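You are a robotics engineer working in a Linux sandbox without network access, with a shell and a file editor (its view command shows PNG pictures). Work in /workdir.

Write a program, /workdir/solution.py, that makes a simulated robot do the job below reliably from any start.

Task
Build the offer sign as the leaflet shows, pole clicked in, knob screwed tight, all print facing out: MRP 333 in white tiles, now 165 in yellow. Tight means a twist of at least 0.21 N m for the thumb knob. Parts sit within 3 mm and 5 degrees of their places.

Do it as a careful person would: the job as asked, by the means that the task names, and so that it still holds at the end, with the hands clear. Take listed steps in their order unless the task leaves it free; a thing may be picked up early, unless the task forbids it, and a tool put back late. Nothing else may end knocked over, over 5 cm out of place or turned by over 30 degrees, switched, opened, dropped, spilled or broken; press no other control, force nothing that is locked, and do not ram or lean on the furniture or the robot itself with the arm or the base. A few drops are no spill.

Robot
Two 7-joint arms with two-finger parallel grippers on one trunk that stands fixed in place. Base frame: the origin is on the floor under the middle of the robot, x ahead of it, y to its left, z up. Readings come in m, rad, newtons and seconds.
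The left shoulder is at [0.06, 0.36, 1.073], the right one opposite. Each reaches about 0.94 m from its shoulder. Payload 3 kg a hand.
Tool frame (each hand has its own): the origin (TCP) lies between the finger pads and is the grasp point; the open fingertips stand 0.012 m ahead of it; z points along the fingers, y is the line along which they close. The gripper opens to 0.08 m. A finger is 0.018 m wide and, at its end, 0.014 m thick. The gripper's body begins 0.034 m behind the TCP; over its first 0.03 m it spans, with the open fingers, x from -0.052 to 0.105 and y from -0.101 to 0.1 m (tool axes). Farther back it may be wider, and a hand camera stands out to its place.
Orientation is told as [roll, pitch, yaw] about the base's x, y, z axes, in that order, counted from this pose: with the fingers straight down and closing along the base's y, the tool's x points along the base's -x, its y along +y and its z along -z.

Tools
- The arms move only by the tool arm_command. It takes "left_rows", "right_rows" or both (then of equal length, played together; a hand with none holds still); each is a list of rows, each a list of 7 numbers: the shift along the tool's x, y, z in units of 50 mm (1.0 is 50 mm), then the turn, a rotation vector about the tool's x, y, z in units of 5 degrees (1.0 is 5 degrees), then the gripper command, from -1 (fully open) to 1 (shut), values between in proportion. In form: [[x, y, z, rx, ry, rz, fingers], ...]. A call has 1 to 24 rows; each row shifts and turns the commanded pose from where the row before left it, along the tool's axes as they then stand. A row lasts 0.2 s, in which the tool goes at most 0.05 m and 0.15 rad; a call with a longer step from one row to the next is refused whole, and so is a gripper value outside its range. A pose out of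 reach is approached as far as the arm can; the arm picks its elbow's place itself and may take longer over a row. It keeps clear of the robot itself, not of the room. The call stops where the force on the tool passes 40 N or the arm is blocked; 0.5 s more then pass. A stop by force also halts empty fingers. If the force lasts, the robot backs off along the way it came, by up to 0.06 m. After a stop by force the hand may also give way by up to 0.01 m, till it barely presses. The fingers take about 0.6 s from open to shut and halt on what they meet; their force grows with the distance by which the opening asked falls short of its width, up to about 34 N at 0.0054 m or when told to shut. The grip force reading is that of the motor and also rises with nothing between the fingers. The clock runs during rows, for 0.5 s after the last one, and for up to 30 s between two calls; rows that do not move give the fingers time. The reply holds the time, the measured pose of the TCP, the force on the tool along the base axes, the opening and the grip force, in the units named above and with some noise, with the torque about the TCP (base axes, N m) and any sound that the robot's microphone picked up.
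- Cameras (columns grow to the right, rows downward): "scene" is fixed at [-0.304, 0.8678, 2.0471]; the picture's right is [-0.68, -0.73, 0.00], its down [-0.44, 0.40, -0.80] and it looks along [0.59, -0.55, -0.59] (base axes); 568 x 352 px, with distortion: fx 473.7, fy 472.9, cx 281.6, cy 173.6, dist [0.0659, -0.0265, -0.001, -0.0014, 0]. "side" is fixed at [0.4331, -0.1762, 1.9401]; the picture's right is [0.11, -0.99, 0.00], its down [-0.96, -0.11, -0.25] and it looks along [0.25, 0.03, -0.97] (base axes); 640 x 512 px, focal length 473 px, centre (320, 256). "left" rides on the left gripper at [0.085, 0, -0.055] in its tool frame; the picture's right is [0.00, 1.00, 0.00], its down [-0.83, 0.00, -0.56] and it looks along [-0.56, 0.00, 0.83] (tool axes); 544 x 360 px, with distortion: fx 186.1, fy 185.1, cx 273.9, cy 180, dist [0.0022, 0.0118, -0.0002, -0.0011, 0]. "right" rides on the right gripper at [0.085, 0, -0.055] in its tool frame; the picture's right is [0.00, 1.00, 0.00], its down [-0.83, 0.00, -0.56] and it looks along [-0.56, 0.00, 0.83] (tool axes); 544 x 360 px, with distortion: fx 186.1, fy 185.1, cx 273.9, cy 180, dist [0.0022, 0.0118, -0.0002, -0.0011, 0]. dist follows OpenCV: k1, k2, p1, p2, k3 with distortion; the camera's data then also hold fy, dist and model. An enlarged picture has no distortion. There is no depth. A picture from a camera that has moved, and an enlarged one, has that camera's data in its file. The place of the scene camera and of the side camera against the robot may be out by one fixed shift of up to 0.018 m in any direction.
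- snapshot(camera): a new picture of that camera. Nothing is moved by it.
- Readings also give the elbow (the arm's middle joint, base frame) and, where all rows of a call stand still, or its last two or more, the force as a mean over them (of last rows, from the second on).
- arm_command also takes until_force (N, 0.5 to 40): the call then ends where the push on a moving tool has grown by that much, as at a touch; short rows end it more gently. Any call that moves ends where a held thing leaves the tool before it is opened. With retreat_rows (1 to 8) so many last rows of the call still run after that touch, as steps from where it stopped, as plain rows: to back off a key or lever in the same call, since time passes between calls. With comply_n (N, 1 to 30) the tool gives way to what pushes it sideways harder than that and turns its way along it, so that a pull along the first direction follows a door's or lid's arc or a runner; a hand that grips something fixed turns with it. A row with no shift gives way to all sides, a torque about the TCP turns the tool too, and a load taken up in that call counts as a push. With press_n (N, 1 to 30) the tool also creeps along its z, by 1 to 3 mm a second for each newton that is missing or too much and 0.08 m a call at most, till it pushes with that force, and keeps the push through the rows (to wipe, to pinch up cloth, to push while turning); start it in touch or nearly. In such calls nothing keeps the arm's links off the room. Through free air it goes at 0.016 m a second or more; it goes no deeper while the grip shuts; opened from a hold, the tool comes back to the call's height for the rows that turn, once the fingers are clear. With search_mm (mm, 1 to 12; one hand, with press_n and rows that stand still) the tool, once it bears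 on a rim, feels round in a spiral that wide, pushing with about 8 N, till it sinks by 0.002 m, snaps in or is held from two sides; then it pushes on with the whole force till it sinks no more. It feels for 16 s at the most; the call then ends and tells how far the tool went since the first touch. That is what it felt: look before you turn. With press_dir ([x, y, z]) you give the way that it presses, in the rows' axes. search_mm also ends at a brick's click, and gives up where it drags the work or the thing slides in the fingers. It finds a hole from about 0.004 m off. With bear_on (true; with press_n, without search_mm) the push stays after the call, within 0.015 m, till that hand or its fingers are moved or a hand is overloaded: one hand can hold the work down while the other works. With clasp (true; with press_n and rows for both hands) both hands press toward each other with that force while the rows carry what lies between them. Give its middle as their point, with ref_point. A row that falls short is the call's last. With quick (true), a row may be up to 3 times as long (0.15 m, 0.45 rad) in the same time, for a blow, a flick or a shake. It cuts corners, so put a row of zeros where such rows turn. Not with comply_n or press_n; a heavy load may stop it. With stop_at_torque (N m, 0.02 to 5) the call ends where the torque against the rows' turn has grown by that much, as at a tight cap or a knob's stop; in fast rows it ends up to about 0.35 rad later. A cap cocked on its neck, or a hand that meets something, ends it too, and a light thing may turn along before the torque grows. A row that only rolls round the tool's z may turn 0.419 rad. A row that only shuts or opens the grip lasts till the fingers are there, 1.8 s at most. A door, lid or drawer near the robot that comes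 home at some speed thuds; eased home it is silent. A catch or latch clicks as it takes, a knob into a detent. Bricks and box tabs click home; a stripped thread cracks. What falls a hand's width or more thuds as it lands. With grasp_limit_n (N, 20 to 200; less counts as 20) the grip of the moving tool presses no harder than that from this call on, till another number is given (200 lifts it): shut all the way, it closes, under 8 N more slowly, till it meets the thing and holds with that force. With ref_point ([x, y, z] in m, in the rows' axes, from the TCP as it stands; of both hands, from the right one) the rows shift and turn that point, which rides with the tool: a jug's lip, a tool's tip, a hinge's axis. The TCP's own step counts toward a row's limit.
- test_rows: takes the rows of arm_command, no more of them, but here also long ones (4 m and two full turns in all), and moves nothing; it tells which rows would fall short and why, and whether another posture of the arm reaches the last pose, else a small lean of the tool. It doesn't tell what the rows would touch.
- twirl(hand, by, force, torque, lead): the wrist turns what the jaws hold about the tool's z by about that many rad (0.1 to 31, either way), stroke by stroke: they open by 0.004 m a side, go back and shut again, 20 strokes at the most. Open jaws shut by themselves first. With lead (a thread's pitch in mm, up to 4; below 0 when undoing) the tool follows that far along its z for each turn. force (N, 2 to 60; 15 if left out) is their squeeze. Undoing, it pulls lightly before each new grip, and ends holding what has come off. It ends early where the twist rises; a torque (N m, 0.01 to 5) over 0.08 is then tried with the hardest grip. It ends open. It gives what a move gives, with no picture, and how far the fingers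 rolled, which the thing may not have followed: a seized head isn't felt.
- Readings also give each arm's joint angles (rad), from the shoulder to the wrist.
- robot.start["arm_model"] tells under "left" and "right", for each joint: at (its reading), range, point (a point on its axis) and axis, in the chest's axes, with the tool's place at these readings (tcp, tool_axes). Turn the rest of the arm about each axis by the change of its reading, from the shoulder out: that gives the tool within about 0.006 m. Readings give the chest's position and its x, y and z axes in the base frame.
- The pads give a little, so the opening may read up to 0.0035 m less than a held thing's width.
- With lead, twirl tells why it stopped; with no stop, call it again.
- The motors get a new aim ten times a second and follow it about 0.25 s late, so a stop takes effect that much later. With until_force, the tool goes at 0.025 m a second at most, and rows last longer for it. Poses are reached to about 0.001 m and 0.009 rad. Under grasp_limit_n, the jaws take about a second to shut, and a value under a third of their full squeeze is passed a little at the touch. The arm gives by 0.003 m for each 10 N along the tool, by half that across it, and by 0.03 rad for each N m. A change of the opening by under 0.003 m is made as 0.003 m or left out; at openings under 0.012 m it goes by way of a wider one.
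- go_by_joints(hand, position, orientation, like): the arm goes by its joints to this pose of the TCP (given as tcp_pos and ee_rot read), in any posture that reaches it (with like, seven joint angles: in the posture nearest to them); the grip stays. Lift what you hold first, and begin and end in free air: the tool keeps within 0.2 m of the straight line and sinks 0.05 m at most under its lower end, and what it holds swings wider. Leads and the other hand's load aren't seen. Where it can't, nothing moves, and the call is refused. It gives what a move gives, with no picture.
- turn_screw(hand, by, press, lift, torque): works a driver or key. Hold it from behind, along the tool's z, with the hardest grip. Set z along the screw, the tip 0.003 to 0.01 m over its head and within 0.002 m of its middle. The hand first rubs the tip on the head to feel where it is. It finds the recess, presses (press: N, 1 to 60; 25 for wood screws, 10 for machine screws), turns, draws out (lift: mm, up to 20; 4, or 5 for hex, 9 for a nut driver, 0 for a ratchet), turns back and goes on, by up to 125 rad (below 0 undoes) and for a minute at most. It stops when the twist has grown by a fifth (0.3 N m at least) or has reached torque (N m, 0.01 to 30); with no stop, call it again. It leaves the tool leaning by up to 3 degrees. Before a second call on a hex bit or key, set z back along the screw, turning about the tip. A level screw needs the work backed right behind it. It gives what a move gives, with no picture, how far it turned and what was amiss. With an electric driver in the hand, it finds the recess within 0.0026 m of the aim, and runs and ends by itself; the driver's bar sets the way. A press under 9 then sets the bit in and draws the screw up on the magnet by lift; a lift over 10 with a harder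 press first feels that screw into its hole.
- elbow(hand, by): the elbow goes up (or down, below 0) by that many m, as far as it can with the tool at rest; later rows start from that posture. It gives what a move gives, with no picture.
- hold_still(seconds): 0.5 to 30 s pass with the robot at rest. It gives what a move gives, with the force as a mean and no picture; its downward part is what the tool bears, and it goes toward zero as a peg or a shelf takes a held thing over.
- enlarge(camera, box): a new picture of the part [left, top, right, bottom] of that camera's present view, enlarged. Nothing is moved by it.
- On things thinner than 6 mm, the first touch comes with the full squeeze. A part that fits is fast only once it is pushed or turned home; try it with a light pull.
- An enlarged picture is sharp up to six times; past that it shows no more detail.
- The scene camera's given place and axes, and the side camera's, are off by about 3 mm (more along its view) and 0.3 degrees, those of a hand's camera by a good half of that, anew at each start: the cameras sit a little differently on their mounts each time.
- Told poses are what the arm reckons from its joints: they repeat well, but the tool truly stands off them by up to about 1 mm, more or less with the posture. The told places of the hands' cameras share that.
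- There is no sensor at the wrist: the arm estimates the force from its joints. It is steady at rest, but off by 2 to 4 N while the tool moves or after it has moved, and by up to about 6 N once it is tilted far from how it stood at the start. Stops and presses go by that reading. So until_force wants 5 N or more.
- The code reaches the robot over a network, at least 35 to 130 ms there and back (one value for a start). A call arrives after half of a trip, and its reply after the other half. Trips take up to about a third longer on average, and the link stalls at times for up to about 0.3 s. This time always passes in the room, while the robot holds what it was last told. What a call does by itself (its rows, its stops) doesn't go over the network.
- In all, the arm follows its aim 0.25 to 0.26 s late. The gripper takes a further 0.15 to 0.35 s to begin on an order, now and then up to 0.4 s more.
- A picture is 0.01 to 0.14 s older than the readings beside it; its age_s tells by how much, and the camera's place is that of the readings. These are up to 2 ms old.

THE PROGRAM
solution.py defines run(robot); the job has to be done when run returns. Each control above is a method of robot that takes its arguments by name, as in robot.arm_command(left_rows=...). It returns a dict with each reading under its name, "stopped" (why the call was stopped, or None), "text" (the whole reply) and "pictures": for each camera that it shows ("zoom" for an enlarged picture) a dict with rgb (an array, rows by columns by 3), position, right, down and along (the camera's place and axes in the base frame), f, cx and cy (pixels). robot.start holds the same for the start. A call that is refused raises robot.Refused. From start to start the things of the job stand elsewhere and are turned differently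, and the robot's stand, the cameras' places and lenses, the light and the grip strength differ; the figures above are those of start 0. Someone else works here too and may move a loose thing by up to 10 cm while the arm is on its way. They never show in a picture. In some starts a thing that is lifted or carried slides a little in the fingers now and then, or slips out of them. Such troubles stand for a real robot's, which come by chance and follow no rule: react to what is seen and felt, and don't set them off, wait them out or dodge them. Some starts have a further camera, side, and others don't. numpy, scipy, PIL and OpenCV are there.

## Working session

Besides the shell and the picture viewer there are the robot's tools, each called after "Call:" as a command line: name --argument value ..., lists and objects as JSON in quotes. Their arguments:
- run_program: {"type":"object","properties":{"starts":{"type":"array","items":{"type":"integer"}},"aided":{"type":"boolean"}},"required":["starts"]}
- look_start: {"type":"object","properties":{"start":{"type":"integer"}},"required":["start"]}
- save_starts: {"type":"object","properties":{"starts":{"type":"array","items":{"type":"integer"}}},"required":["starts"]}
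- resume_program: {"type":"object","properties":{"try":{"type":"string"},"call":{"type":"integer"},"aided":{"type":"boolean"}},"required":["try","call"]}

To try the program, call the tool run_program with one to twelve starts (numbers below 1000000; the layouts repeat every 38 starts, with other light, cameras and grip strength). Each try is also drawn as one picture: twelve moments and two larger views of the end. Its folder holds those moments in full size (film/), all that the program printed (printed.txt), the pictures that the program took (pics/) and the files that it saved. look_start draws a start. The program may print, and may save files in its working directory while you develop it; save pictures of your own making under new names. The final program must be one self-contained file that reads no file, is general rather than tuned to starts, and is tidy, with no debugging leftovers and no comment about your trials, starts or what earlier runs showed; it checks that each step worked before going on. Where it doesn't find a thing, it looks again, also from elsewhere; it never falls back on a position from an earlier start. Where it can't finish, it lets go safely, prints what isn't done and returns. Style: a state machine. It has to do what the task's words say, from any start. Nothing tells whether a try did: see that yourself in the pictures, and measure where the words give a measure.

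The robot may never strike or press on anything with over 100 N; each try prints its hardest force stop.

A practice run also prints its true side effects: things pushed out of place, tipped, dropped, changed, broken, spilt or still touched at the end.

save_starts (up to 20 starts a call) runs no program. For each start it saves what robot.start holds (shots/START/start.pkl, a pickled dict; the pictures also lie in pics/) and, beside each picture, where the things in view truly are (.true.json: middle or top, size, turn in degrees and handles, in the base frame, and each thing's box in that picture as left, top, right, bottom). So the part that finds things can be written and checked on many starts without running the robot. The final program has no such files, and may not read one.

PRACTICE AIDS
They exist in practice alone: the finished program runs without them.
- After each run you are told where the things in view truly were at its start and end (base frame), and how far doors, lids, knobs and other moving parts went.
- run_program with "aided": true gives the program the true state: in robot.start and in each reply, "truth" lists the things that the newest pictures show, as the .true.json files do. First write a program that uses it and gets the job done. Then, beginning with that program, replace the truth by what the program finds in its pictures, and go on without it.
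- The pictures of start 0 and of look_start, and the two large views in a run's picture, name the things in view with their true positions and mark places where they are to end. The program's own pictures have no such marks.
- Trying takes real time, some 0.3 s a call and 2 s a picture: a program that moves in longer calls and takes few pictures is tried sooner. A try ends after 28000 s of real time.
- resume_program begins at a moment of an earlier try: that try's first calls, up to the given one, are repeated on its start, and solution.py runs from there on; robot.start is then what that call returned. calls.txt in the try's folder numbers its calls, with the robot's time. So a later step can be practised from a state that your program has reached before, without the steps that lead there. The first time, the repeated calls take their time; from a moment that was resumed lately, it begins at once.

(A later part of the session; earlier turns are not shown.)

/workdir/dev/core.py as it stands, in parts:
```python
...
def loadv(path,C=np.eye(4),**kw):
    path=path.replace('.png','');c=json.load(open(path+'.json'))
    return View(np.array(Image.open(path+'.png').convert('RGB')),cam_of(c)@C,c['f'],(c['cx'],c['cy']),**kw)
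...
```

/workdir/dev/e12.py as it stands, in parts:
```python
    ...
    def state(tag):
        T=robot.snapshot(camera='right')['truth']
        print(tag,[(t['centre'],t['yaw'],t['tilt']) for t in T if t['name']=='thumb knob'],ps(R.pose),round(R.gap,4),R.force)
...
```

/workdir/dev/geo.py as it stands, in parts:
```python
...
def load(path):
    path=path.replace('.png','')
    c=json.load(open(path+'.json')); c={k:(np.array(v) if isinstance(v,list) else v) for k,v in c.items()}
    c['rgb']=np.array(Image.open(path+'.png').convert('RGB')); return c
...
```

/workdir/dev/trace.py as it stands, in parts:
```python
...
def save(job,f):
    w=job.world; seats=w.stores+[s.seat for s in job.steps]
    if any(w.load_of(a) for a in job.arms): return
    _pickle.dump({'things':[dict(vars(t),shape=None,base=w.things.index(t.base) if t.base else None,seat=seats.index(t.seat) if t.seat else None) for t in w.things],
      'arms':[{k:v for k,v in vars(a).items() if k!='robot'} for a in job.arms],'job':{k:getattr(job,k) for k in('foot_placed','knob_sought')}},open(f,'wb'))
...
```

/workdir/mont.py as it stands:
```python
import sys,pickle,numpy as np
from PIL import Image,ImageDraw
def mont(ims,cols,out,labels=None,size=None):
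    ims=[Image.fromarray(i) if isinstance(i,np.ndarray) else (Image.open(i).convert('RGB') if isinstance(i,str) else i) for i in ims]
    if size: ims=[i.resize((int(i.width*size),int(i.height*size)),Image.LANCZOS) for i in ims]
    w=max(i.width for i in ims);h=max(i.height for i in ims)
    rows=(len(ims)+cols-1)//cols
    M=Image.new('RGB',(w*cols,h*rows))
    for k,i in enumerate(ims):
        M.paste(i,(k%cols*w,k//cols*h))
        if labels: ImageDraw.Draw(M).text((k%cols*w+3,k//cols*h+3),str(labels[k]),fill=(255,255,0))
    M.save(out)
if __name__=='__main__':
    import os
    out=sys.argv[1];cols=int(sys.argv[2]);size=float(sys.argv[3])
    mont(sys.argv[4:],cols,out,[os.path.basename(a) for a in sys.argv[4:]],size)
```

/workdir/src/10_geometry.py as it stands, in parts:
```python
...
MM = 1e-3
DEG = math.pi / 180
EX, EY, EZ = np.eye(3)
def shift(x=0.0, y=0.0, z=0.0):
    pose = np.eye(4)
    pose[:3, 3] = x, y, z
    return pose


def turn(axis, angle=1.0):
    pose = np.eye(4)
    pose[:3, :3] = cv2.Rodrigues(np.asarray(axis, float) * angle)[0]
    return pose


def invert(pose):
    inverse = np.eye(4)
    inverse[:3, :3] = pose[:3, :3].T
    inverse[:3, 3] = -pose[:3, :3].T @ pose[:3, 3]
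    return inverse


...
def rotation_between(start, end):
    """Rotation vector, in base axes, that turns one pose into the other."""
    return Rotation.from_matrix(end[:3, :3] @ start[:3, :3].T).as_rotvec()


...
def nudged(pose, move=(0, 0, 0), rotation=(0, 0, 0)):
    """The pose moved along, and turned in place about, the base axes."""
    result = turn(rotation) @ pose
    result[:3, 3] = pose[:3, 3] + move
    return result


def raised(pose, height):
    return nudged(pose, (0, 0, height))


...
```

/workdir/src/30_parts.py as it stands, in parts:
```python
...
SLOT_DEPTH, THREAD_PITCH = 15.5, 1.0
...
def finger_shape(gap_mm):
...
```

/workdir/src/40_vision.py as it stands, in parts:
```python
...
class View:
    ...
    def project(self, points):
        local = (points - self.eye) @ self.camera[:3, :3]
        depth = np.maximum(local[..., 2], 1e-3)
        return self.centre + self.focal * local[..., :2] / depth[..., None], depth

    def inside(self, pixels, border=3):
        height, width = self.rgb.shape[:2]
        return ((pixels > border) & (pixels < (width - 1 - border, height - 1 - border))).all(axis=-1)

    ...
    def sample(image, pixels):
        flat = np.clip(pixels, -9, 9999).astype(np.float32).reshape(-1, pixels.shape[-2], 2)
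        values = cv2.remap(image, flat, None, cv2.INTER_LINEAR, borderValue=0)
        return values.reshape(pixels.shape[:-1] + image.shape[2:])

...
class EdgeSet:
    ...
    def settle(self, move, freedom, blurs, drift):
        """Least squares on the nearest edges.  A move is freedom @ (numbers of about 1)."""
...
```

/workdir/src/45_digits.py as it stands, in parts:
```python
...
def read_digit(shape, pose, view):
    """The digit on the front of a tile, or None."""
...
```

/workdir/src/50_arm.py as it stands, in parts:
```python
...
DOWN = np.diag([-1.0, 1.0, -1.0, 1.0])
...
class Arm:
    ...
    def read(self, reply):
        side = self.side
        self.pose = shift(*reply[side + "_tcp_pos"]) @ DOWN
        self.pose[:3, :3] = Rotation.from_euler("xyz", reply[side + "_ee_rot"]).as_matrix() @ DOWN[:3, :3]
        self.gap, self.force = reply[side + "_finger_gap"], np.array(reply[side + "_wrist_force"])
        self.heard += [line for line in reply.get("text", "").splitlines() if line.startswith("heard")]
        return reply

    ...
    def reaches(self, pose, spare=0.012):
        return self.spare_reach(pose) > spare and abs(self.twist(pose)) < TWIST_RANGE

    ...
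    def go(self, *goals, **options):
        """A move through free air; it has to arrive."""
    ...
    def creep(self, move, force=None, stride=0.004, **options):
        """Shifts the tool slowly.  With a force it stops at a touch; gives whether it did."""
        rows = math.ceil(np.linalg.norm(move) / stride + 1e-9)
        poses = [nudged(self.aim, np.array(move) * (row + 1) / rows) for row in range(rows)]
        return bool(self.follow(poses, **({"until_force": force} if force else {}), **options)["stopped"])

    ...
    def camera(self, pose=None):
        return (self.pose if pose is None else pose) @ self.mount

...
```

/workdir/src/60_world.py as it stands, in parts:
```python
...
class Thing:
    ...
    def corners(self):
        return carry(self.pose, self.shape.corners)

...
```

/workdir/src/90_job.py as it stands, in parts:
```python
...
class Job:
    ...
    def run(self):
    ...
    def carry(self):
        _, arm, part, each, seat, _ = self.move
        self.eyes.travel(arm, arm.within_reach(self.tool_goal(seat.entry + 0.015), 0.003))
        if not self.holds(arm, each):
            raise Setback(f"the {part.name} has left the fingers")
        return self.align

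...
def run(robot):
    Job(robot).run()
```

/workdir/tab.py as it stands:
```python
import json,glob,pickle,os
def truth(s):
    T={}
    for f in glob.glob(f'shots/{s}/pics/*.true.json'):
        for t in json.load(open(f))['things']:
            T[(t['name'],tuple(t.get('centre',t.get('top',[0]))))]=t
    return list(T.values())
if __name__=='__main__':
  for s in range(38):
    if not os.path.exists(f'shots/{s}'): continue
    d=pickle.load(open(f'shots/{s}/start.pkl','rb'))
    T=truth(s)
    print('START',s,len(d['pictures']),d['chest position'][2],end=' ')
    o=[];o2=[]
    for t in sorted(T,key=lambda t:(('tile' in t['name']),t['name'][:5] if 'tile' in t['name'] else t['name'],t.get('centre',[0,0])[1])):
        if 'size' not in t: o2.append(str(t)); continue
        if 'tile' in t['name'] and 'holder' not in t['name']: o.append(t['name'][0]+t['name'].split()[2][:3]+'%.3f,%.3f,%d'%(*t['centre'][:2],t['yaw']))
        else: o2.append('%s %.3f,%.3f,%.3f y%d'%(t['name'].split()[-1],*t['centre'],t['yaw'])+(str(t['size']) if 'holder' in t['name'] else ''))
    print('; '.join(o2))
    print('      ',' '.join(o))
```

```bash
cd /workdir && cat > dev/state.py <<'EOF'
exec(open('/workdir/dev/core.py').read())
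class _R:
    Refused=Exception
    def __init__(s,start): s.start=pickle.load(open(f'/workdir/shots/{start%38}/start.pkl','rb'))
def job_at(run,call):
    start=int(run.split('start')[1]); job=Job(_R(start)); d=pickle.load(open(f'/workdir/runs/{run}/state{call:04d}.pkl','rb')); w=job.world; seats=w.stores+[s.seat for s in job.steps]
    for t,v in zip(w.things,d['things']): vars(t).update(v,shape=t.shape,base=None if v['base'] is None else w.things[v['base']],seat=None if v['seat'] is None else seats[v['seat']])
    for a,v in zip(job.arms,d['arms']): vars(a).update(v)
    vars(job).update(d['job']); return job
def view_of(run,n,arm,gap=80):
    v=loadv(f'/workdir/runs/{run}/pics/{n:03d}_zoom',invert(arm.told_mount)@arm.mount,white=arm.white)
    v.tool=v.camera@invert(arm.mount); v.blockers=[(finger_shape(gap),v.tool)]; return v
EOF
cat > /tmp/t.py <<'EOF'
exec(open('/workdir/dev/state.py').read())
job=job_at('029_start1',27); w=job.world
print([t.digit for t in w.tiles])
ims=[]
for n,row in ((16,w.tiles[:5]),(17,w.tiles[5:]),(20,w.tiles[:5]),(21,w.tiles[5:])):
    v=view_of('029_start1',n,job.arms[0])
    r=[]
    for t in row:
        shape,pose=t.shape,t.pose
        right, _, top = shape.corners.max(axis=0) / MM
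        x, z = np.meshgrid(np.arange(2.5 - right, right - 2.5, 0.4), np.arange(top - 1.5, SLOT_DEPTH + 1.5, -0.4))
        pixels = v.project(carry(pose, np.stack([x, np.full_like(x, -2), z], axis=-1) * MM))[0]
        face = cv2.GaussianBlur(v.sample(v.rgb[..., 1].astype(np.float32), pixels), (0, 0), 1.0)
        print(n,read_digit(shape,pose,v),v.inside(pixels,0).all(),np.percentile(face,(5,80)))
        r.append(cv2.resize(face,(180,220)))
    ims.append(np.hstack(r))
Image.fromarray(np.vstack(ims).astype(np.uint8)).save('v/a.png')
EOF
python3 /tmp/t.py
```

```text
['3', '8', '3', '2', '3', '5', '7', None, '8', '6']
16 3 True [ 39.08 215.16]
16 8 True [ 29.32 224.55]
16 3 True [ 40.71 236.88]
16 2 True [ 41.57 232.28]
16 3 True [ 44.87 236.94]
17 5 True [ 21.05 180.92]
17 7 True [ 19.34 188.73]
17 None True [ 19.63 197.08]
17 None True [ 18.05 189.11]
17 6 True [ 19.49 194.79]
20 3 True [ 24.85 213.2 ]
20 8 True [ 23.67 220.84]
20 3 True [ 26.1  232.03]
20 2 True [ 24.76 224.57]
20 3 True [ 28.84 233.53]
21 5 True [ 21.35 202.43]
21 7 True [ 21.43 206.08]
21 None True [ 21.53 216.26]
21 8 True [ 18.72 208.21]
21 6 True [ 20.62 213.85]
```

View /workdir/v/a.png

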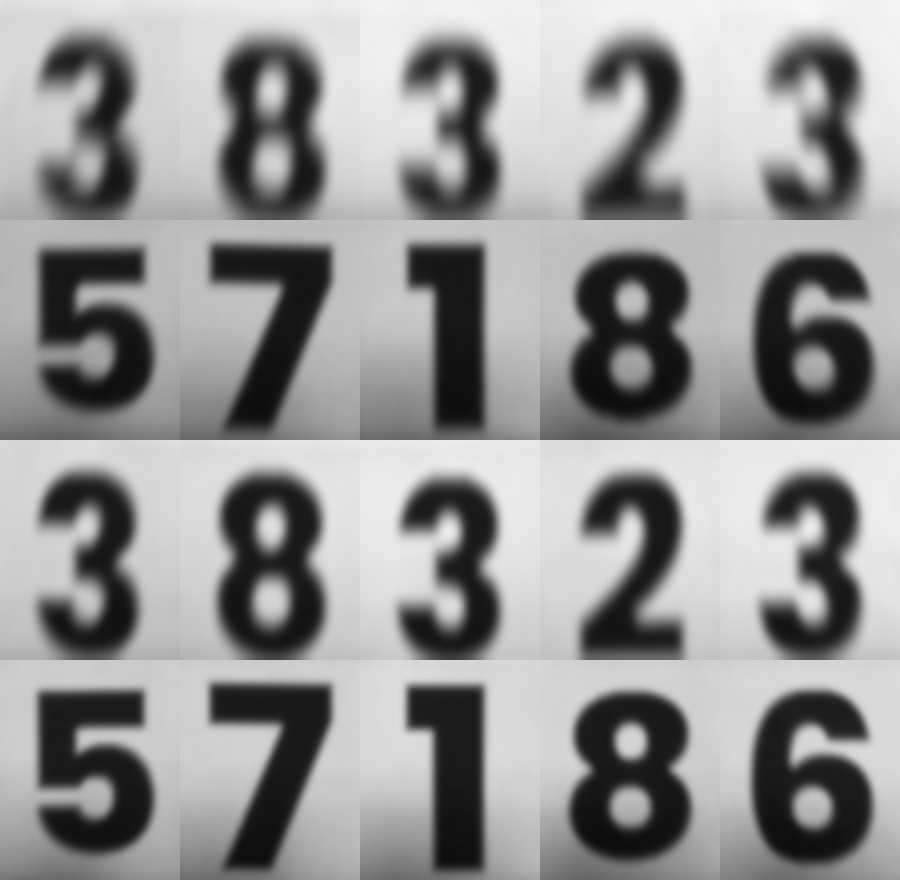

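```bash
cd /workdir && cd runs/029_start37 && python3 ../../mont.py ../../v/a.png 3 1 o082*.jpg o083*.jpg o087*.jpg o088*.jpg o090*.jpg o078*.jpg; cd ../..; python3 - <<'EOF'
from tab import truth
import json
t=truth(37)
print(type(t))
for k in (t if isinstance(t,list) else t.values()):
    if 'disc' in k['name'] or 'plate' in k['name']: print(k)
EOF
```

```text
<class 'list'>
{'name': 'name plate', 'centre': [0.545, -0.255, 0.906], 'size': [0.11, 0.004, 0.045], 'yaw': -90.0, 'tilt': 0, 'foot_top_z': [0.884, 0.929]}
{'name': 'offer disc', 'centre': [0.565, -0.365, 0.929], 'size': [0.072, 0.004, 0.091], 'yaw': -90.0, 'tilt': 0, 'foot_top_z': [0.884, 0.975]}
```

View /workdir/v/a.png

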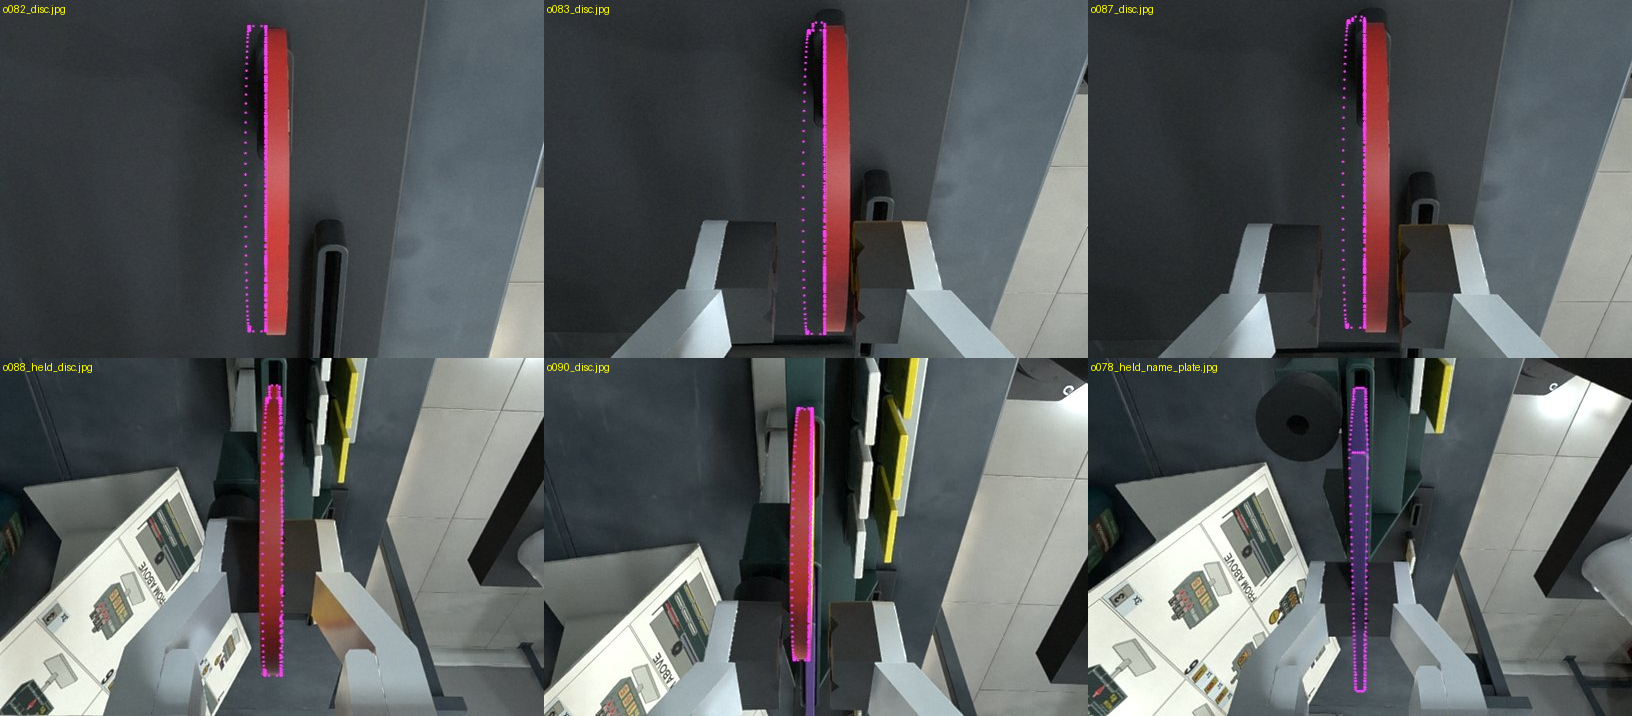

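```bash
cd /workdir && grep -n "" runs/029_start2/log.txt | cut -c1-190 | sed -n '36,75p;100,165p'
```

```text
36:      find knob nothing
37:      o024 find knob 0.60 [882.2 -422.6 876.0] h-3.0 t0.0  err [ 0.2 -0.6  0. ] h-139 tilt0 3s
38:      o025 find knob 0.70 [882.2 -422.8 876.0] h9.0 t0.0  err [ 0.2 -0.8  0. ] h-127 tilt0 1s
39:      look_for knob True 0.70  err [ 0.3 -0.9 -0.1] h-127 tilt0
40:#45 90s/174s approach left foot  lean 20 cost 0.21 -> station
41:      o026 fit foot 0.56 moved [-0.   0.7 -0. ] 0.1deg  err [ 0.1  0.2 -0.5] h-0 tilt0 
42:      o027 fit foot 0.59 moved [1.2 0.3 0.1] 0.6deg  err [ 1.4  0.6 -0.4] h0 tilt0 
43:#51 113s/186s grasp 
44:      gap 25.0
45:#58 120s/191s drag [-64.   0.   0.]
46:      o028 fit foot 0.59 moved [10.9  3.  -0.2] 0.4deg  err [-0.1  0.6 -0.6] h-0 tilt0 
47:#62 127s/199s plan_pull 
48:#62 127s/205s approach left foot  lean 0 cost 0.00 -> station
49:      o029 fit foot 0.65 moved [-0.7 -0.1  0.1] 0.0deg  err [-0.8  0.6 -0.5] h-0 tilt0 
50:      o030 fit foot 0.58 moved [0.4 0.2 0.3] 0.1deg  err [-0.5  0.8 -0.2] h0 tilt0 
51:#66 135s/210s grasp 
52:      gap 25.0
53:#72 142s/215s drag [-8.  0.  0.]
54:      o031 fit foot 0.64 moved [0.7 0.4 0. ] 0.1deg  err [-0.6  0.4 -0.2] h0 tilt0 
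55:#76 146s/219s plan_pull 
56:#76 146s/221s approach right pole  lean 20 cost 0.22 -> foot
57:      o032 fit pole 0.64 moved [ 0.8  0.  -0.1] 0.2deg  err [ 0.6 -0.6  0.8] h-0 tilt0 
58:      o033 fit pole 0.64 moved [ 0.3 -0.3 -0.3] 0.3deg  err [ 0.9 -0.9  0.5] h-0 tilt0 
59:#82 159s/229s grasp 
60:      gap 16.0
61:#90 168s/236s carry 
62:#91 173s/241s align 
63:      o034 held pole 0.66/0.75 moved [ 1.5  0.9 -2.1] 6.8deg  err [ 2.2  0.4 -2. ] h0 tilt0
64:      o035 fit foot 0.60 moved [ 0.1 -0.8  0. ] 0.2deg  err [-0.5 -0.4 -0.2] h0 tilt0 
65:#97 177s/246s insert 
66:       right arm_command #98 ['stopped in row 7 (right hand): touch; the commanded pose now'] [-2.2, -0.3, 2.4] 0.016
67:      press 9 {'search_mm': 4} [-0.5  3.4 -1. ] ["right joints allow a turn about the tool's z of: [2.094, -4.363]", 'the right tool went since the first touch: [-0.0001, 0.003, -0.0009]'
68:   SETBACK the pole did not go in height 32.8
69:#100 197s/271s recover 
70:#104 202s/277s carry 
71:#105 202s/277s align 
72:      o036 held pole 0.71/0.73 moved [ 0.9 -0.7  1.3] 0.9deg  err [ 4.7  1.1 -1.8] h0 tilt6
73:      o037 fit foot 0.59 moved [ 0.3 -0.4  0. ] 0.0deg  err [-0.2 -0.8 -0.2] h-0 tilt0 
74:#113 208s/285s insert 
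75:       right arm_command #114 ['stopped in row 7 (right hand): touch; the commanded pose now'] [-1.3, -1.6, 1.5] 0.016
100:#144 269s/370s carry 
101:#145 270s/372s align 
102:      o042 held pole 0.79/0.81 moved [-1.1 -0.4  0.5] 0.4deg  err [ 5.   1.6 -0.1] h0 tilt3
103:      o043 fit foot 0.57 moved [-0.3  0.3  0. ] 0.0deg  err [-0.7 -0.4 -0.2] h0 tilt0 
104:#153 276s/380s insert 
105:       right arm_command #154 ['stopped in row 13 (right hand): touch; the commanded pose no'] [0.1, 0.8, 3.0] 0.016
106:       right arm_command #155 ['stopped in row 10 (right hand): it sank and bears again, or '] [-2.5, 1.6, 3.1] 0.016
107:      press 9 {'search_mm': 4} [ 3.2  2.8 -7.6] ["right joints allow a turn about the tool's z of: [2.094, -4.363]", 'the right tool went since the first touch: [0.003, 0.0027, -0.0077]'
108:   SETBACK the pole did not go in height 10.0
109:#155 285s/395s recover 
110:#160 291s/403s carry 
111:#161 292s/404s align 
112:      o044 held pole 0.79/0.80 moved [ 0.2 -0.2  0.1] 0.5deg  err [ 5.1  1.3 -0.6] h-0 tilt3
113:      o045 fit foot 0.58 moved [ 0.4 -0.1 -0.1] 0.0deg  err [-0.3 -0.5 -0.3] h0 tilt0 
114:#169 298s/412s insert 
115:       right arm_command #170 ['stopped in row 14 (right hand): touch; the commanded pose no'] [-2.3, -0.1, 3.3] 0.016
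116:       right arm_command #171 ['stopped in row 10 (right hand): it sank and bears again, or '] [-0.3, 2.1, 0.7] 0.016
117:      press 9 {'search_mm': 4} [ 2.1  2.4 -7.5] ["right joints allow a turn about the tool's z of: [2.094, -4.363]", 'the right tool went since the first touch: [0.0023, 0.0024, -0.0074]
118:   SETBACK the pole did not go in height 8.8
119:#171 307s/426s recover 
120:#176 313s/434s carry 
121:#177 314s/435s align 
122:      o046 held pole 0.80/0.80 moved [ 0.3  0.3 -0. ] 0.5deg  err [ 5.3  1.4 -0.5] h-1 tilt3
123:      o047 fit foot 0.60 moved [-0.2  0.2  0.1] 0.0deg  err [-0.5 -0.3 -0.2] h0 tilt0 
124:#183 318s/441s insert 
125:       right arm_command #184 ['stopped in row 13 (right hand): touch; the commanded pose no'] [-1.8, -0.4, 2.0] 0.016
126:       right arm_command #185 ['stopped in row 10 (right hand): it sank and bears again, or '] [-1.0, 1.9, 1.4] 0.016
127:      press 9 {'search_mm': 4} [ 2.1  2.3 -5.9] ["right joints allow a turn about the tool's z of: [2.094, -4.363]", 'the right tool went since the first touch: [0.0021, 0.0021, -0.0059]
128:   SETBACK the pole did not go in height 11.3
129:#185 326s/454s recover 
130:#190 331s/463s carry 
131:#191 332s/464s align 
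132:      o048 held pole 0.80/0.80 moved [ 0.2 -0.   0.2] 0.2deg  err [4.6 1.4 0.2] h-0 tilt2
133:      o049 fit foot 0.60 moved [ 0.  -0.1  0.1] 0.0deg  err [-0.5 -0.4 -0.1] h0 tilt0 
134:#199 338s/473s insert 
135:       right arm_command #200 ['stopped in row 16 (right hand): touch; the commanded pose no'] [-1.2, 1.4, 3.0] 0.016
136:       right arm_command #201 ['stopped in row 10 (right hand): it sank and bears again, or '] [-3.5, 0.5, 0.0] 0.016
137:      press 9 {'search_mm': 4} [ 1.1  2.3 -9.1] ["right joints allow a turn about the tool's z of: [2.094, -4.363]", 'the right tool went since the first touch: [0.001, 0.0025, -0.0088]'
138:   SETBACK the pole did not go in height 3.5
139:#201 347s/486s recover 
140:#207 354s/497s carry 
141:#208 355s/497s align 
142:      o050 held pole 0.80/0.80 moved [0.  0.1 0.2] 0.2deg  err [ 4.5  1.4 -0.4] h-1 tilt2
143:      o051 fit foot 0.59 moved [ 0.1 -0.3 -0. ] 0.0deg  err [-0.4 -0.7 -0.1] h0 tilt0 
144:#214 359s/503s insert 
145:       right arm_command #215 ['stopped in row 16 (right hand): touch; the commanded pose no'] [-1.1, 2.0, 2.2] 0.016
146:       right arm_command #216 ['stopped in row 10 (right hand): it sank and bears again, or '] [-1.5, 1.1, 3.6] 0.016
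147:      press 9 {'search_mm': 4} [  1.4   1.4 -11.1] ["right joints allow a turn about the tool's z of: [2.094, -4.363]", 'the right tool went since the first touch: [0.0017, 0.0016, -0.01
148:      height 0.7 [-1.5  1.1  3.6]
149:#216 368s/518s click 
150:       right arm_command #217 ['heard: snap'] [7.5, 5.0, 29.8] 0.016
151:      press 30 {} [ 2.9  0.6 -2.3] ["right joints allow a turn about the tool's z of: [2.094, -4.363]", 'heard: snap']
152:#219 372s/525s release 
153:#221 376s/528s verify 
154:      o052 fit pole 0.70 moved [1.5 0.9 0. ] 0.2deg  err [ 1.5 -0.3 -0.8] h-0 tilt0 
155:      misfit 1.8 0.0 0.2
156:#222 376s/529s approach right frame  lean 17 cost 0.32 -> pole
157:      o053 fit frame 0.63 moved [ 1.3 -0.8  0. ] 0.2deg  err [ 0.8 -1.4  0.9] h-0 tilt0 
158:      o054 fit frame 0.59 moved [-0.3  0.2 -0.2] 0.1deg  err [ 0.5 -1.2  0.7] h-0 tilt0 
159:#228 387s/538s grasp 
160:      gap 24.2
161:#236 394s/545s carry 
162:#237 399s/550s align 
163:      o055 held frame 0.54/0.54 moved [-0.3 -0.1 -0.3] 0.6deg  err [ 1.3 -0.5  0.3] h0 tilt0
164:      o056 fit pole 0.78 moved [ 0.7 -0.3  0. ] 0.1deg  err [ 0.7 -1.5 -0.7] h0 tilt0 
165:#241 402s/555s insert 
```

```bash
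cd /workdir && grep -n "" runs/029_start2/log.txt | cut -c1-170 | awk 'NR>185' | grep -v "fit white\|held white" | sed -n '1,75p'
```

```text
186:      o063 fit knob 0.65 moved [0.8 0.3 3.3] 0.0deg  err [ 1.4 -0.3 -0.2] h-129 tilt0 
187:       left twirl #284 ['fingers rolled: 18.326'] [-1.1, 0.1, -0.9] 0.0421
188:       left twirl #285 ['fingers rolled: 15.708'] [2.8, -0.1, -0.2] 0.0429
189:       left twirl #286 ['fingers rolled: 3.648', 'stopped: the twist at the wrist rose to the torque asked for'] [0.7, -0.8, 0.0] 0.0417
190:       left twirl #287 ['fingers rolled: 0.017', 'stopped: the twist at the wrist rose to the torque asked for'] [1.8, -0.4, 0.3] 0.0417
191:       left twirl #288 ['fingers rolled: 0.017', 'stopped: the twist at the wrist rose to the torque asked for'] [-0.1, -1.5, -1.9] 0.0417
192:#290 660s/834s verify 
193:      o064 fit knob 0.74 moved [-0.2  0.5 -0. ] 0.8deg  err [ 0.5 -0.1 -0.2] h-112 tilt0 
194:      misfit 0.5 -0.0 0.8
195:#291 660s/834s approach left yellow tile 1 lean 28 cost 0.03 -> frame
196:      o065 fit yellow tile 0.85 moved [ 0.6 -0.1 -0.2] 0.3deg  err [-0.3  0.4  0.2] h0 tilt0 
197:      o066 fit yellow tile 0.85 moved [ 0.6 -0.1  0.1] 0.2deg  err [0.3 0.3 0.3] h0 tilt0 
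198:#297 666s/840s grasp 
199:      gap 39.0
200:#305 675s/847s carry 
201:#306 679s/853s align 
202:      o067 held yellow tile 0.84/0.86 moved [-0.4 -0.2  0.7] 0.9deg  err [0.1 0.4 0.5] h-0 tilt1
203:      o068 fit frame 0.60 moved [-2.1  0.1  0.2] 0.8deg  err [ 0.1  0.3 -0.9] h0 tilt0 
204:#312 683s/859s insert 
205:      height 8.0 [ 1.  -0.2  0.8]
206:#313 685s/861s release 
207:#315 688s/864s press_home 
208:#321 696s/873s verify 
209:      o069 fit yellow tile 0.91 moved [-1.2  0.   0.1] 0.7deg  err [-0.  -0.  -0.9] h0 tilt3 
210:      misfit 1.2 0.1 0.7
211:#322 696s/873s approach left yellow tile 6 lean 0 cost 0.50 -> tile rack
212:      o070 fit yellow tile 0.86 moved [0.5 0.4 0.7] 0.4deg  err [0.9 0.6 0.9] h0 tilt0 
213:      o071 fit yellow tile 0.73 moved [0.3 0.1 0. ] 0.3deg  err [1.2 0.7 0.9] h-0 tilt0 
214:#329 706s/881s grasp 
215:      gap 3.5
216:#337 714s/889s carry 
217:#338 717s/893s align 
218:      o072 held yellow tile 0.63/0.64 moved [ 0.  -1.2 -0.3] 0.7deg  err [ 0.8 -0.   0.3] h0 tilt0
219:      o073 fit tile rack 0.43 moved [ 1.2 -0.3  0.2] 0.2deg  err [0.9 0.1 0.9] h0 tilt0 
220:#346 723s/902s insert 
221:       left arm_command #347 ['stopped in row 10 (left hand): touch; the commanded pose now'] [-0.8, -2.3, 0.1] 0.0035
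222:      height -0.0 [-0.8 -2.3  0.1]
223:#347 726s/906s release 
224:#349 728s/909s approach left yellow tile 6 lean 28 cost 0.03 -> frame
225:      o074 fit yellow tile 0.86 moved [-0.6  0.9 -0.3] 0.4deg  err [ 0.2 -0.   0.3] h-0 tilt0 
226:      o075 fit yellow tile 0.86 moved [ 0.1 -0.1  0.1] 0.2deg  err [ 0.3 -0.1  0.4] h-0 tilt0 
227:#355 735s/915s grasp 
228:       left arm_command #361 ['stopped in row 3 (left hand): touch; the commanded pose now '] [0.7, -1.2, 0.0] 0.0433
229:   SETBACK the fingers met something over the yellow tile 
230:#361 741s/919s recover 
231:#364 744s/923s search tile rack
232:      o076 find tile rack 0.54 [729.7 335.4 876.0] h0.3 t0.0  2s
233:      o077 find tile rack 0.59 [729.7 335.4 876.0] h0.3 t0.0  1s
234:      look_for tile rack True 0.63 
235:#370 749s/932s approach left yellow tile 6 lean 0 cost 0.50 -> tile rack
236:      o078 fit yellow tile 0.83 moved [ 1.  -1.5  0.4] 0.9deg  err [ 0.3 -1.3  0.9] h-1 tilt0 
237:      o079 fit yellow tile 0.76 moved [ 0.3  0.2 -0. ] 0.4deg  err [ 0.6 -1.1  0.9] h-0 tilt0 
238:#376 757s/938s grasp 
239:      gap 3.5
240:#384 766s/945s carry 
241:#385 766s/946s align 
242:      o080 held yellow tile 0.65/0.64 moved [-0.1 -0.4  0.5] 1.1deg  err [ 0.2 -2.3  1.2] h0 tilt0
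243:      o081 fit tile rack 0.45 moved [ 0.2 -1.2 -0. ] 0.1deg  err [ 0.1 -0.9  0.9] h0 tilt0 
244:#393 772s/955s insert 
245:       left arm_command #394 ['stopped in row 9 (left hand): touch; the commanded pose now '] [1.7, -0.9, -0.1] 0.0035
246:      height 1.1 [ 1.7 -0.9 -0.1]
247:#394 775s/959s release 
248:#396 778s/962s approach left yellow tile 6 lean 28 cost 0.03 -> frame
249:      o082 fit yellow tile 0.84 moved [-0.1  1.8 -0.4] 0.4deg  err [-0.   0.1  0.3] h1 tilt0 
250:      o083 fit yellow tile 0.85 moved [ 0.1  0.  -0.1] 0.2deg  err [0.1 0.1 0.2] h1 tilt0 
251:#402 785s/968s grasp 
252:       left arm_command #407 ['stopped in row 3 (left hand): touch; the commanded pose now '] [3.0, -1.6, -0.5] 0.0433
253:   SETBACK the fingers met something over the yellow tile 
254:#407 790s/972s recover 
255:#410 793s/974s search tile rack
256:      o084 find tile rack 0.51 [729.8 335.4 876.0] h0.3 t0.0  2s
257:      o085 find tile rack 0.56 [729.6 335.8 876.0] h0.2 t0.0  1s
258:      look_for tile rack True 0.58 
259:#416 798s/982s approach left yellow tile 6 lean 0 cost 0.50 -> tile rack
260:      o086 fit yellow tile 0.79 moved [ 0.8 -2.2  0.5] 1.1deg  err [ 0.8 -0.9  0.7] h0 tilt0 
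```

```bash
cd /workdir && cd runs/029_start2 && python3 ../../mont.py ../../v/a.png 3 1 o066*.jpg o075*.jpg o083*.jpg; cd ../..; sed -n '355,362p;402,408p' runs/029_start2/calls.txt | cut -c1-250; python3 - <<'EOF'
from tab import truth
for k in truth(2):
    if 'yellow' in k['name']: print(k)
EOF
```

```text
355 735.4 s enlarge
356 736.3 s arm_command
357 737.1 s arm_command
358 738.0 s arm_command
359 738.8 s arm_command
360 739.6 s arm_command
361 740.9 s arm_command
362 742.0 s hold_still
402 785.2 s enlarge
403 786.0 s arm_command
404 786.8 s arm_command
405 787.6 s arm_command
406 788.4 s arm_command
407 789.9 s arm_command
408 791.0 s hold_still
{'name': 'yellow number one tile', 'centre': [0.758, 0.335, 0.914], 'size': [0.04, 0.004, 0.061], 'yaw': -90.0, 'tilt': 0, 'foot_top_z': [0.884, 0.945], 'box': [254, 221, 273, 238]}
{'name': 'yellow number six tile', 'centre': [0.758, 0.221, 0.914], 'size': [0.04, 0.004, 0.061], 'yaw': -90.0, 'tilt': 0, 'foot_top_z': [0.884, 0.945], 'box': [199, 221, 223, 238]}
{'name': 'yellow number five tile', 'centre': [0.758, 0.449, 0.914], 'size': [0.04, 0.004, 0.061], 'yaw': -90.0, 'tilt': 0, 'foot_top_z': [0.884, 0.945], 'box': [305, 221, 328, 238]}
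{'name': 'yellow number seven tile', 'centre': [0.758, 0.392, 0.914], 'size': [0.04, 0.004, 0.061], 'yaw': -90.0, 'tilt': 0, 'foot_top_z': [0.884, 0.945], 'box': [280, 221, 300, 238]}
```

View /workdir/v/a.png

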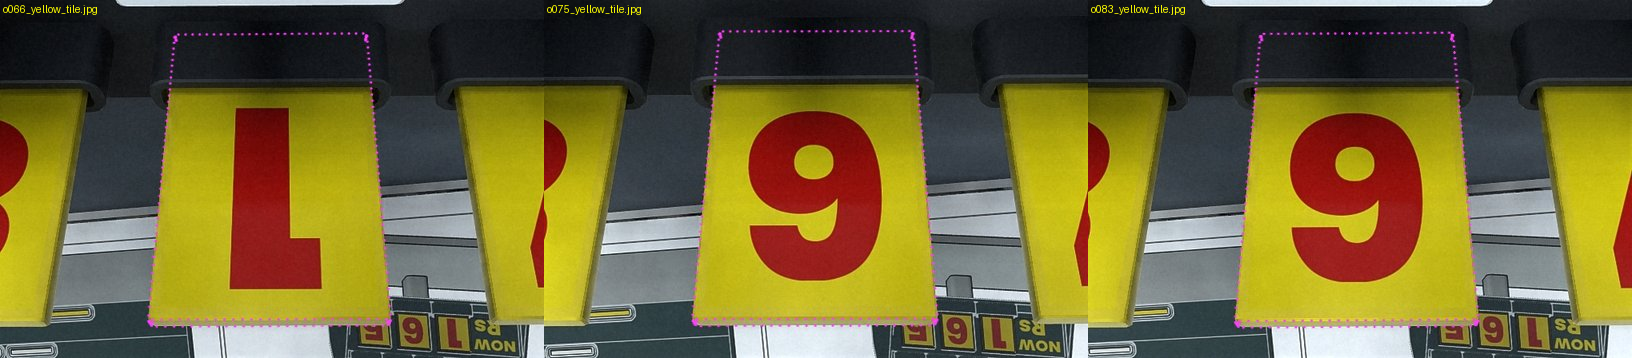

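```bash
cd /workdir && cat build.py && cat > dev/e20.py <<'EOF'
def run(robot):
    np.set_printoptions(precision=2,suppress=True,linewidth=200)
    arms=[Arm(robot,'left'),Arm(robot,'right')]
    rng=np.random.default_rng(1); res={'old':[],'new':[],'new3':[]}
    for arm in arms:
        for trial in range(7):
            pos=np.array([rng.uniform(.55,.72),arm.handedness*rng.uniform(.0,.45),rng.uniform(1.1,1.13)])
            goal=shift(*pos)@turn(EY,-rng.choice([0,28])*DEG)@turn(EZ,rng.choice([0,0,-arm.handedness*90])*DEG)@DOWN
            if not arm.reaches(raised(goal,.05)): continue
            for mode in res:
                arm.go(nudged(goal,(rng.uniform(-.003,.003),rng.uniform(-.003,.003),.04))); arm.go(nudged(goal,(rng.uniform(-.001,.001),rng.uniform(-.001,.001),.009)),stride=.015)
                if mode=='old': arm.settle(goal)
                else:
                    for h in ((.006,.004,.002,0) if mode=='new' else (.006,.003,0)):
                        step=raised(goal,h); rot=rotation_between(arm.pose,step); rot=rot*(np.linalg.norm(rot)>.6*DEG)
                        arm.go(nudged(arm.aim,step[:3,3]-arm.pose[:3,3],rot))
                e=[(arm.pose-goal)[:2,3]/MM]
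                arm.creep(-.004*EZ,8); e.append((arm.pose-goal)[:2,3]/MM)
                arm.creep(-.008*EZ,8); e.append((arm.pose-goal)[:2,3]/MM)
                res[mode].append(e)
        arm.go(arm.rest)
    for m,e in res.items():
        e=np.array(e); print(m,len(e),'rms',np.sqrt((e**2).mean(0)).ravel(),'max',abs(e).max(0).ravel())
EOF
python3 build.py dev/e20.py
```

```text
import sys,glob
extra=sys.argv[1:]
text=''.join(open(f).read() for f in sorted(glob.glob('/workdir/src/*.py')))+''.join('\n\n'+open(f).read() for f in extra)
compile(text,'solution.py','exec'); open('/workdir/solution.py','w').write(text); print(len(text.split('\n')),'lines')
2046 lines
```

Call:
run_program --starts '[2,7]'

```text
start 2: the program ran to its end; ended at 363 s after 327 calls; force stops 0; side effects: none; picture: runs/030_start2/film.png
truly, at the start (base frame, m): sign foot middle [0.764, 0.04, 0.9], turned -75.0 degrees; sign frame middle [0.814, -0.203, 0.944], turned -90.0 degrees; name plate middle [0.695, -0.155, 0.906], turned -90.0 degrees; offer disc middle [0.715, -0.265, 0.929], turned -90.0 degrees; white number three tile middle [0.702, 0.449, 0.905], turned -90.0 degrees; white number three tile middle [0.702, 0.335, 0.905], turned -90.0 degrees; white number three tile middle [0.702, 0.221, 0.905], turned -90.0 degrees; yellow number one tile middle [0.758, 0.335, 0.914], turned -90.0 degrees; yellow number six tile middle [0.758, 0.221, 0.914], turned -90.0 degrees; yellow number five tile middle [0.758, 0.449, 0.914], turned -90.0 degrees; sign pole middle [0.85, -0.343, 0.974], turned -90.0 degrees; thumb knob middle [0.882, -0.422, 0.888], turned 46.0 degrees; white number eight tile middle [0.702, 0.392, 0.905], turned -90.0 degrees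; white number two tile middle [0.702, 0.278, 0.905], turned -90.0 degrees; yellow number seven tile middle [0.758, 0.392, 0.914], turned -90.0 degrees; number tile holder middle [0.73, 0.335, 0.887], turned -90.0 degrees
truly, at the end (base frame, m): sign foot middle [0.764, 0.04, 0.9], turned -75.0 degrees; sign frame middle [0.814, -0.203, 0.944], turned -90.0 degrees; name plate middle [0.695, -0.155, 0.906], turned -90.0 degrees; offer disc middle [0.715, -0.265, 0.929], turned -90.0 degrees; white number three tile middle [0.702, 0.449, 0.905], turned -90.0 degrees; white number three tile middle [0.702, 0.335, 0.905], turned -90.0 degrees; white number three tile middle [0.702, 0.221, 0.905], turned -90.0 degrees; yellow number one tile middle [0.758, 0.335, 0.914], turned -90.0 degrees; yellow number six tile middle [0.758, 0.221, 0.914], turned -90.0 degrees; yellow number five tile middle [0.758, 0.449, 0.914], turned -90.0 degrees; sign pole middle [0.85, -0.343, 0.974], turned -90.0 degrees; thumb knob middle [0.882, -0.422, 0.888], turned 46.0 degrees; white number eight tile middle [0.702, 0.392, 0.905], turned -90.0 degrees
truly, parts that move: spray bottle trigger turns from 0 (shut) to 20 (open) degrees: -0 at the start, -0 to -0 on the way, -0 at the end
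old 14 rms [0.3  0.36 0.38 0.36 0.36 0.29] max [0.75 0.7  0.74 0.52 0.65 0.62]
new 14 rms [0.43 0.36 0.42 0.35 0.44 0.37] max [0.89 0.85 0.71 0.85 0.69 0.65]
new3 14 rms [0.6  0.48 0.48 0.49 0.55 0.47] max [1.06 0.75 1.06 1.02 0.89 0.75]

start 7: the program ran to its end; ended at 364 s after 323 calls; force stops 0; side effects: none; picture: runs/030_start7/film.png
truly, at the start (base frame, m): sign foot middle [0.683, 0.031, 0.9], turned -83.0 degrees; sign frame middle [0.714, -0.203, 0.944], turned -90.0 degrees; name plate middle [0.595, -0.155, 0.906], turned -90.0 degrees; offer disc middle [0.615, -0.265, 0.929], turned -90.0 degrees; white number three tile middle [0.602, 0.449, 0.905], turned -90.0 degrees; white number three tile middle [0.602, 0.335, 0.905], turned -90.0 degrees; white number three tile middle [0.602, 0.221, 0.905], turned -90.0 degrees; yellow number one tile middle [0.658, 0.335, 0.914], turned -90.0 degrees; yellow number six tile middle [0.658, 0.221, 0.914], turned -90.0 degrees; yellow number five tile middle [0.658, 0.449, 0.914], turned -90.0 degrees; sign pole middle [0.75, -0.343, 0.974], turned -90.0 degrees; thumb knob middle [0.555, -0.335, 0.888], turned 99.0 degrees; white number two tile middle [0.602, 0.278, 0.905], turned -90.0 degrees; white number eight tile middle [0.602, 0.392, 0.905], turned -90.0 degrees; yellow number eight tile middle [0.658, 0.278, 0.914], turned -90.0 degrees; yellow number seven tile middle [0.658, 0.392, 0.914], turned -90.0 degrees
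truly, at the end (base frame, m): sign foot middle [0.683, 0.031, 0.9], turned -83.0 degrees; sign frame middle [0.714, -0.203, 0.944], turned -90.0 degrees; name plate middle [0.595, -0.155, 0.906], turned -90.0 degrees; offer disc middle [0.615, -0.265, 0.929], turned -90.0 degrees; white number three tile middle [0.602, 0.449, 0.905], turned -90.0 degrees; white number three tile middle [0.602, 0.335, 0.905], turned -90.0 degrees; white number three tile middle [0.602, 0.221, 0.905], turned -90.0 degrees; yellow number one tile middle [0.658, 0.335, 0.914], turned -90.0 degrees; yellow number six tile middle [0.658, 0.221, 0.914], turned -90.0 degrees; yellow number five tile middle [0.658, 0.449, 0.914], turned -90.0 degrees; sign pole middle [0.75, -0.343, 0.974], turned -90.0 degrees; thumb knob middle [0.555, -0.335, 0.888], turned 99.0 degrees; white number eight tile middle [0.602, 0.392, 0.905], turned -90.0 degrees; yellow number seven tile middle [0.658, 0.392, 0.914], turned -90.0 degrees; white number two tile middle [0.602, 0.278, 0.905], turned -90.0 degrees; number tile holder middle [0.63, 0.335, 0.887], turned -90.0 degrees
truly, parts that move: spray bottle trigger turns from 0 (shut) to 20 (open) degrees: -0 at the start, -0 to -0 on the way, -0 at the end
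old 14 rms [0.41 0.2  0.44 0.33 0.33 0.41] max [0.73 0.39 0.81 0.7  0.55 1.  ]
new 14 rms [0.43 0.33 0.36 0.32 0.41 0.32] max [0.94 0.69 0.75 0.77 0.74 0.61]
new3 14 rms [0.45 0.47 0.49 0.35 0.38 0.45] max [1.01 0.87 1.01 0.54 0.71 0.79]
```

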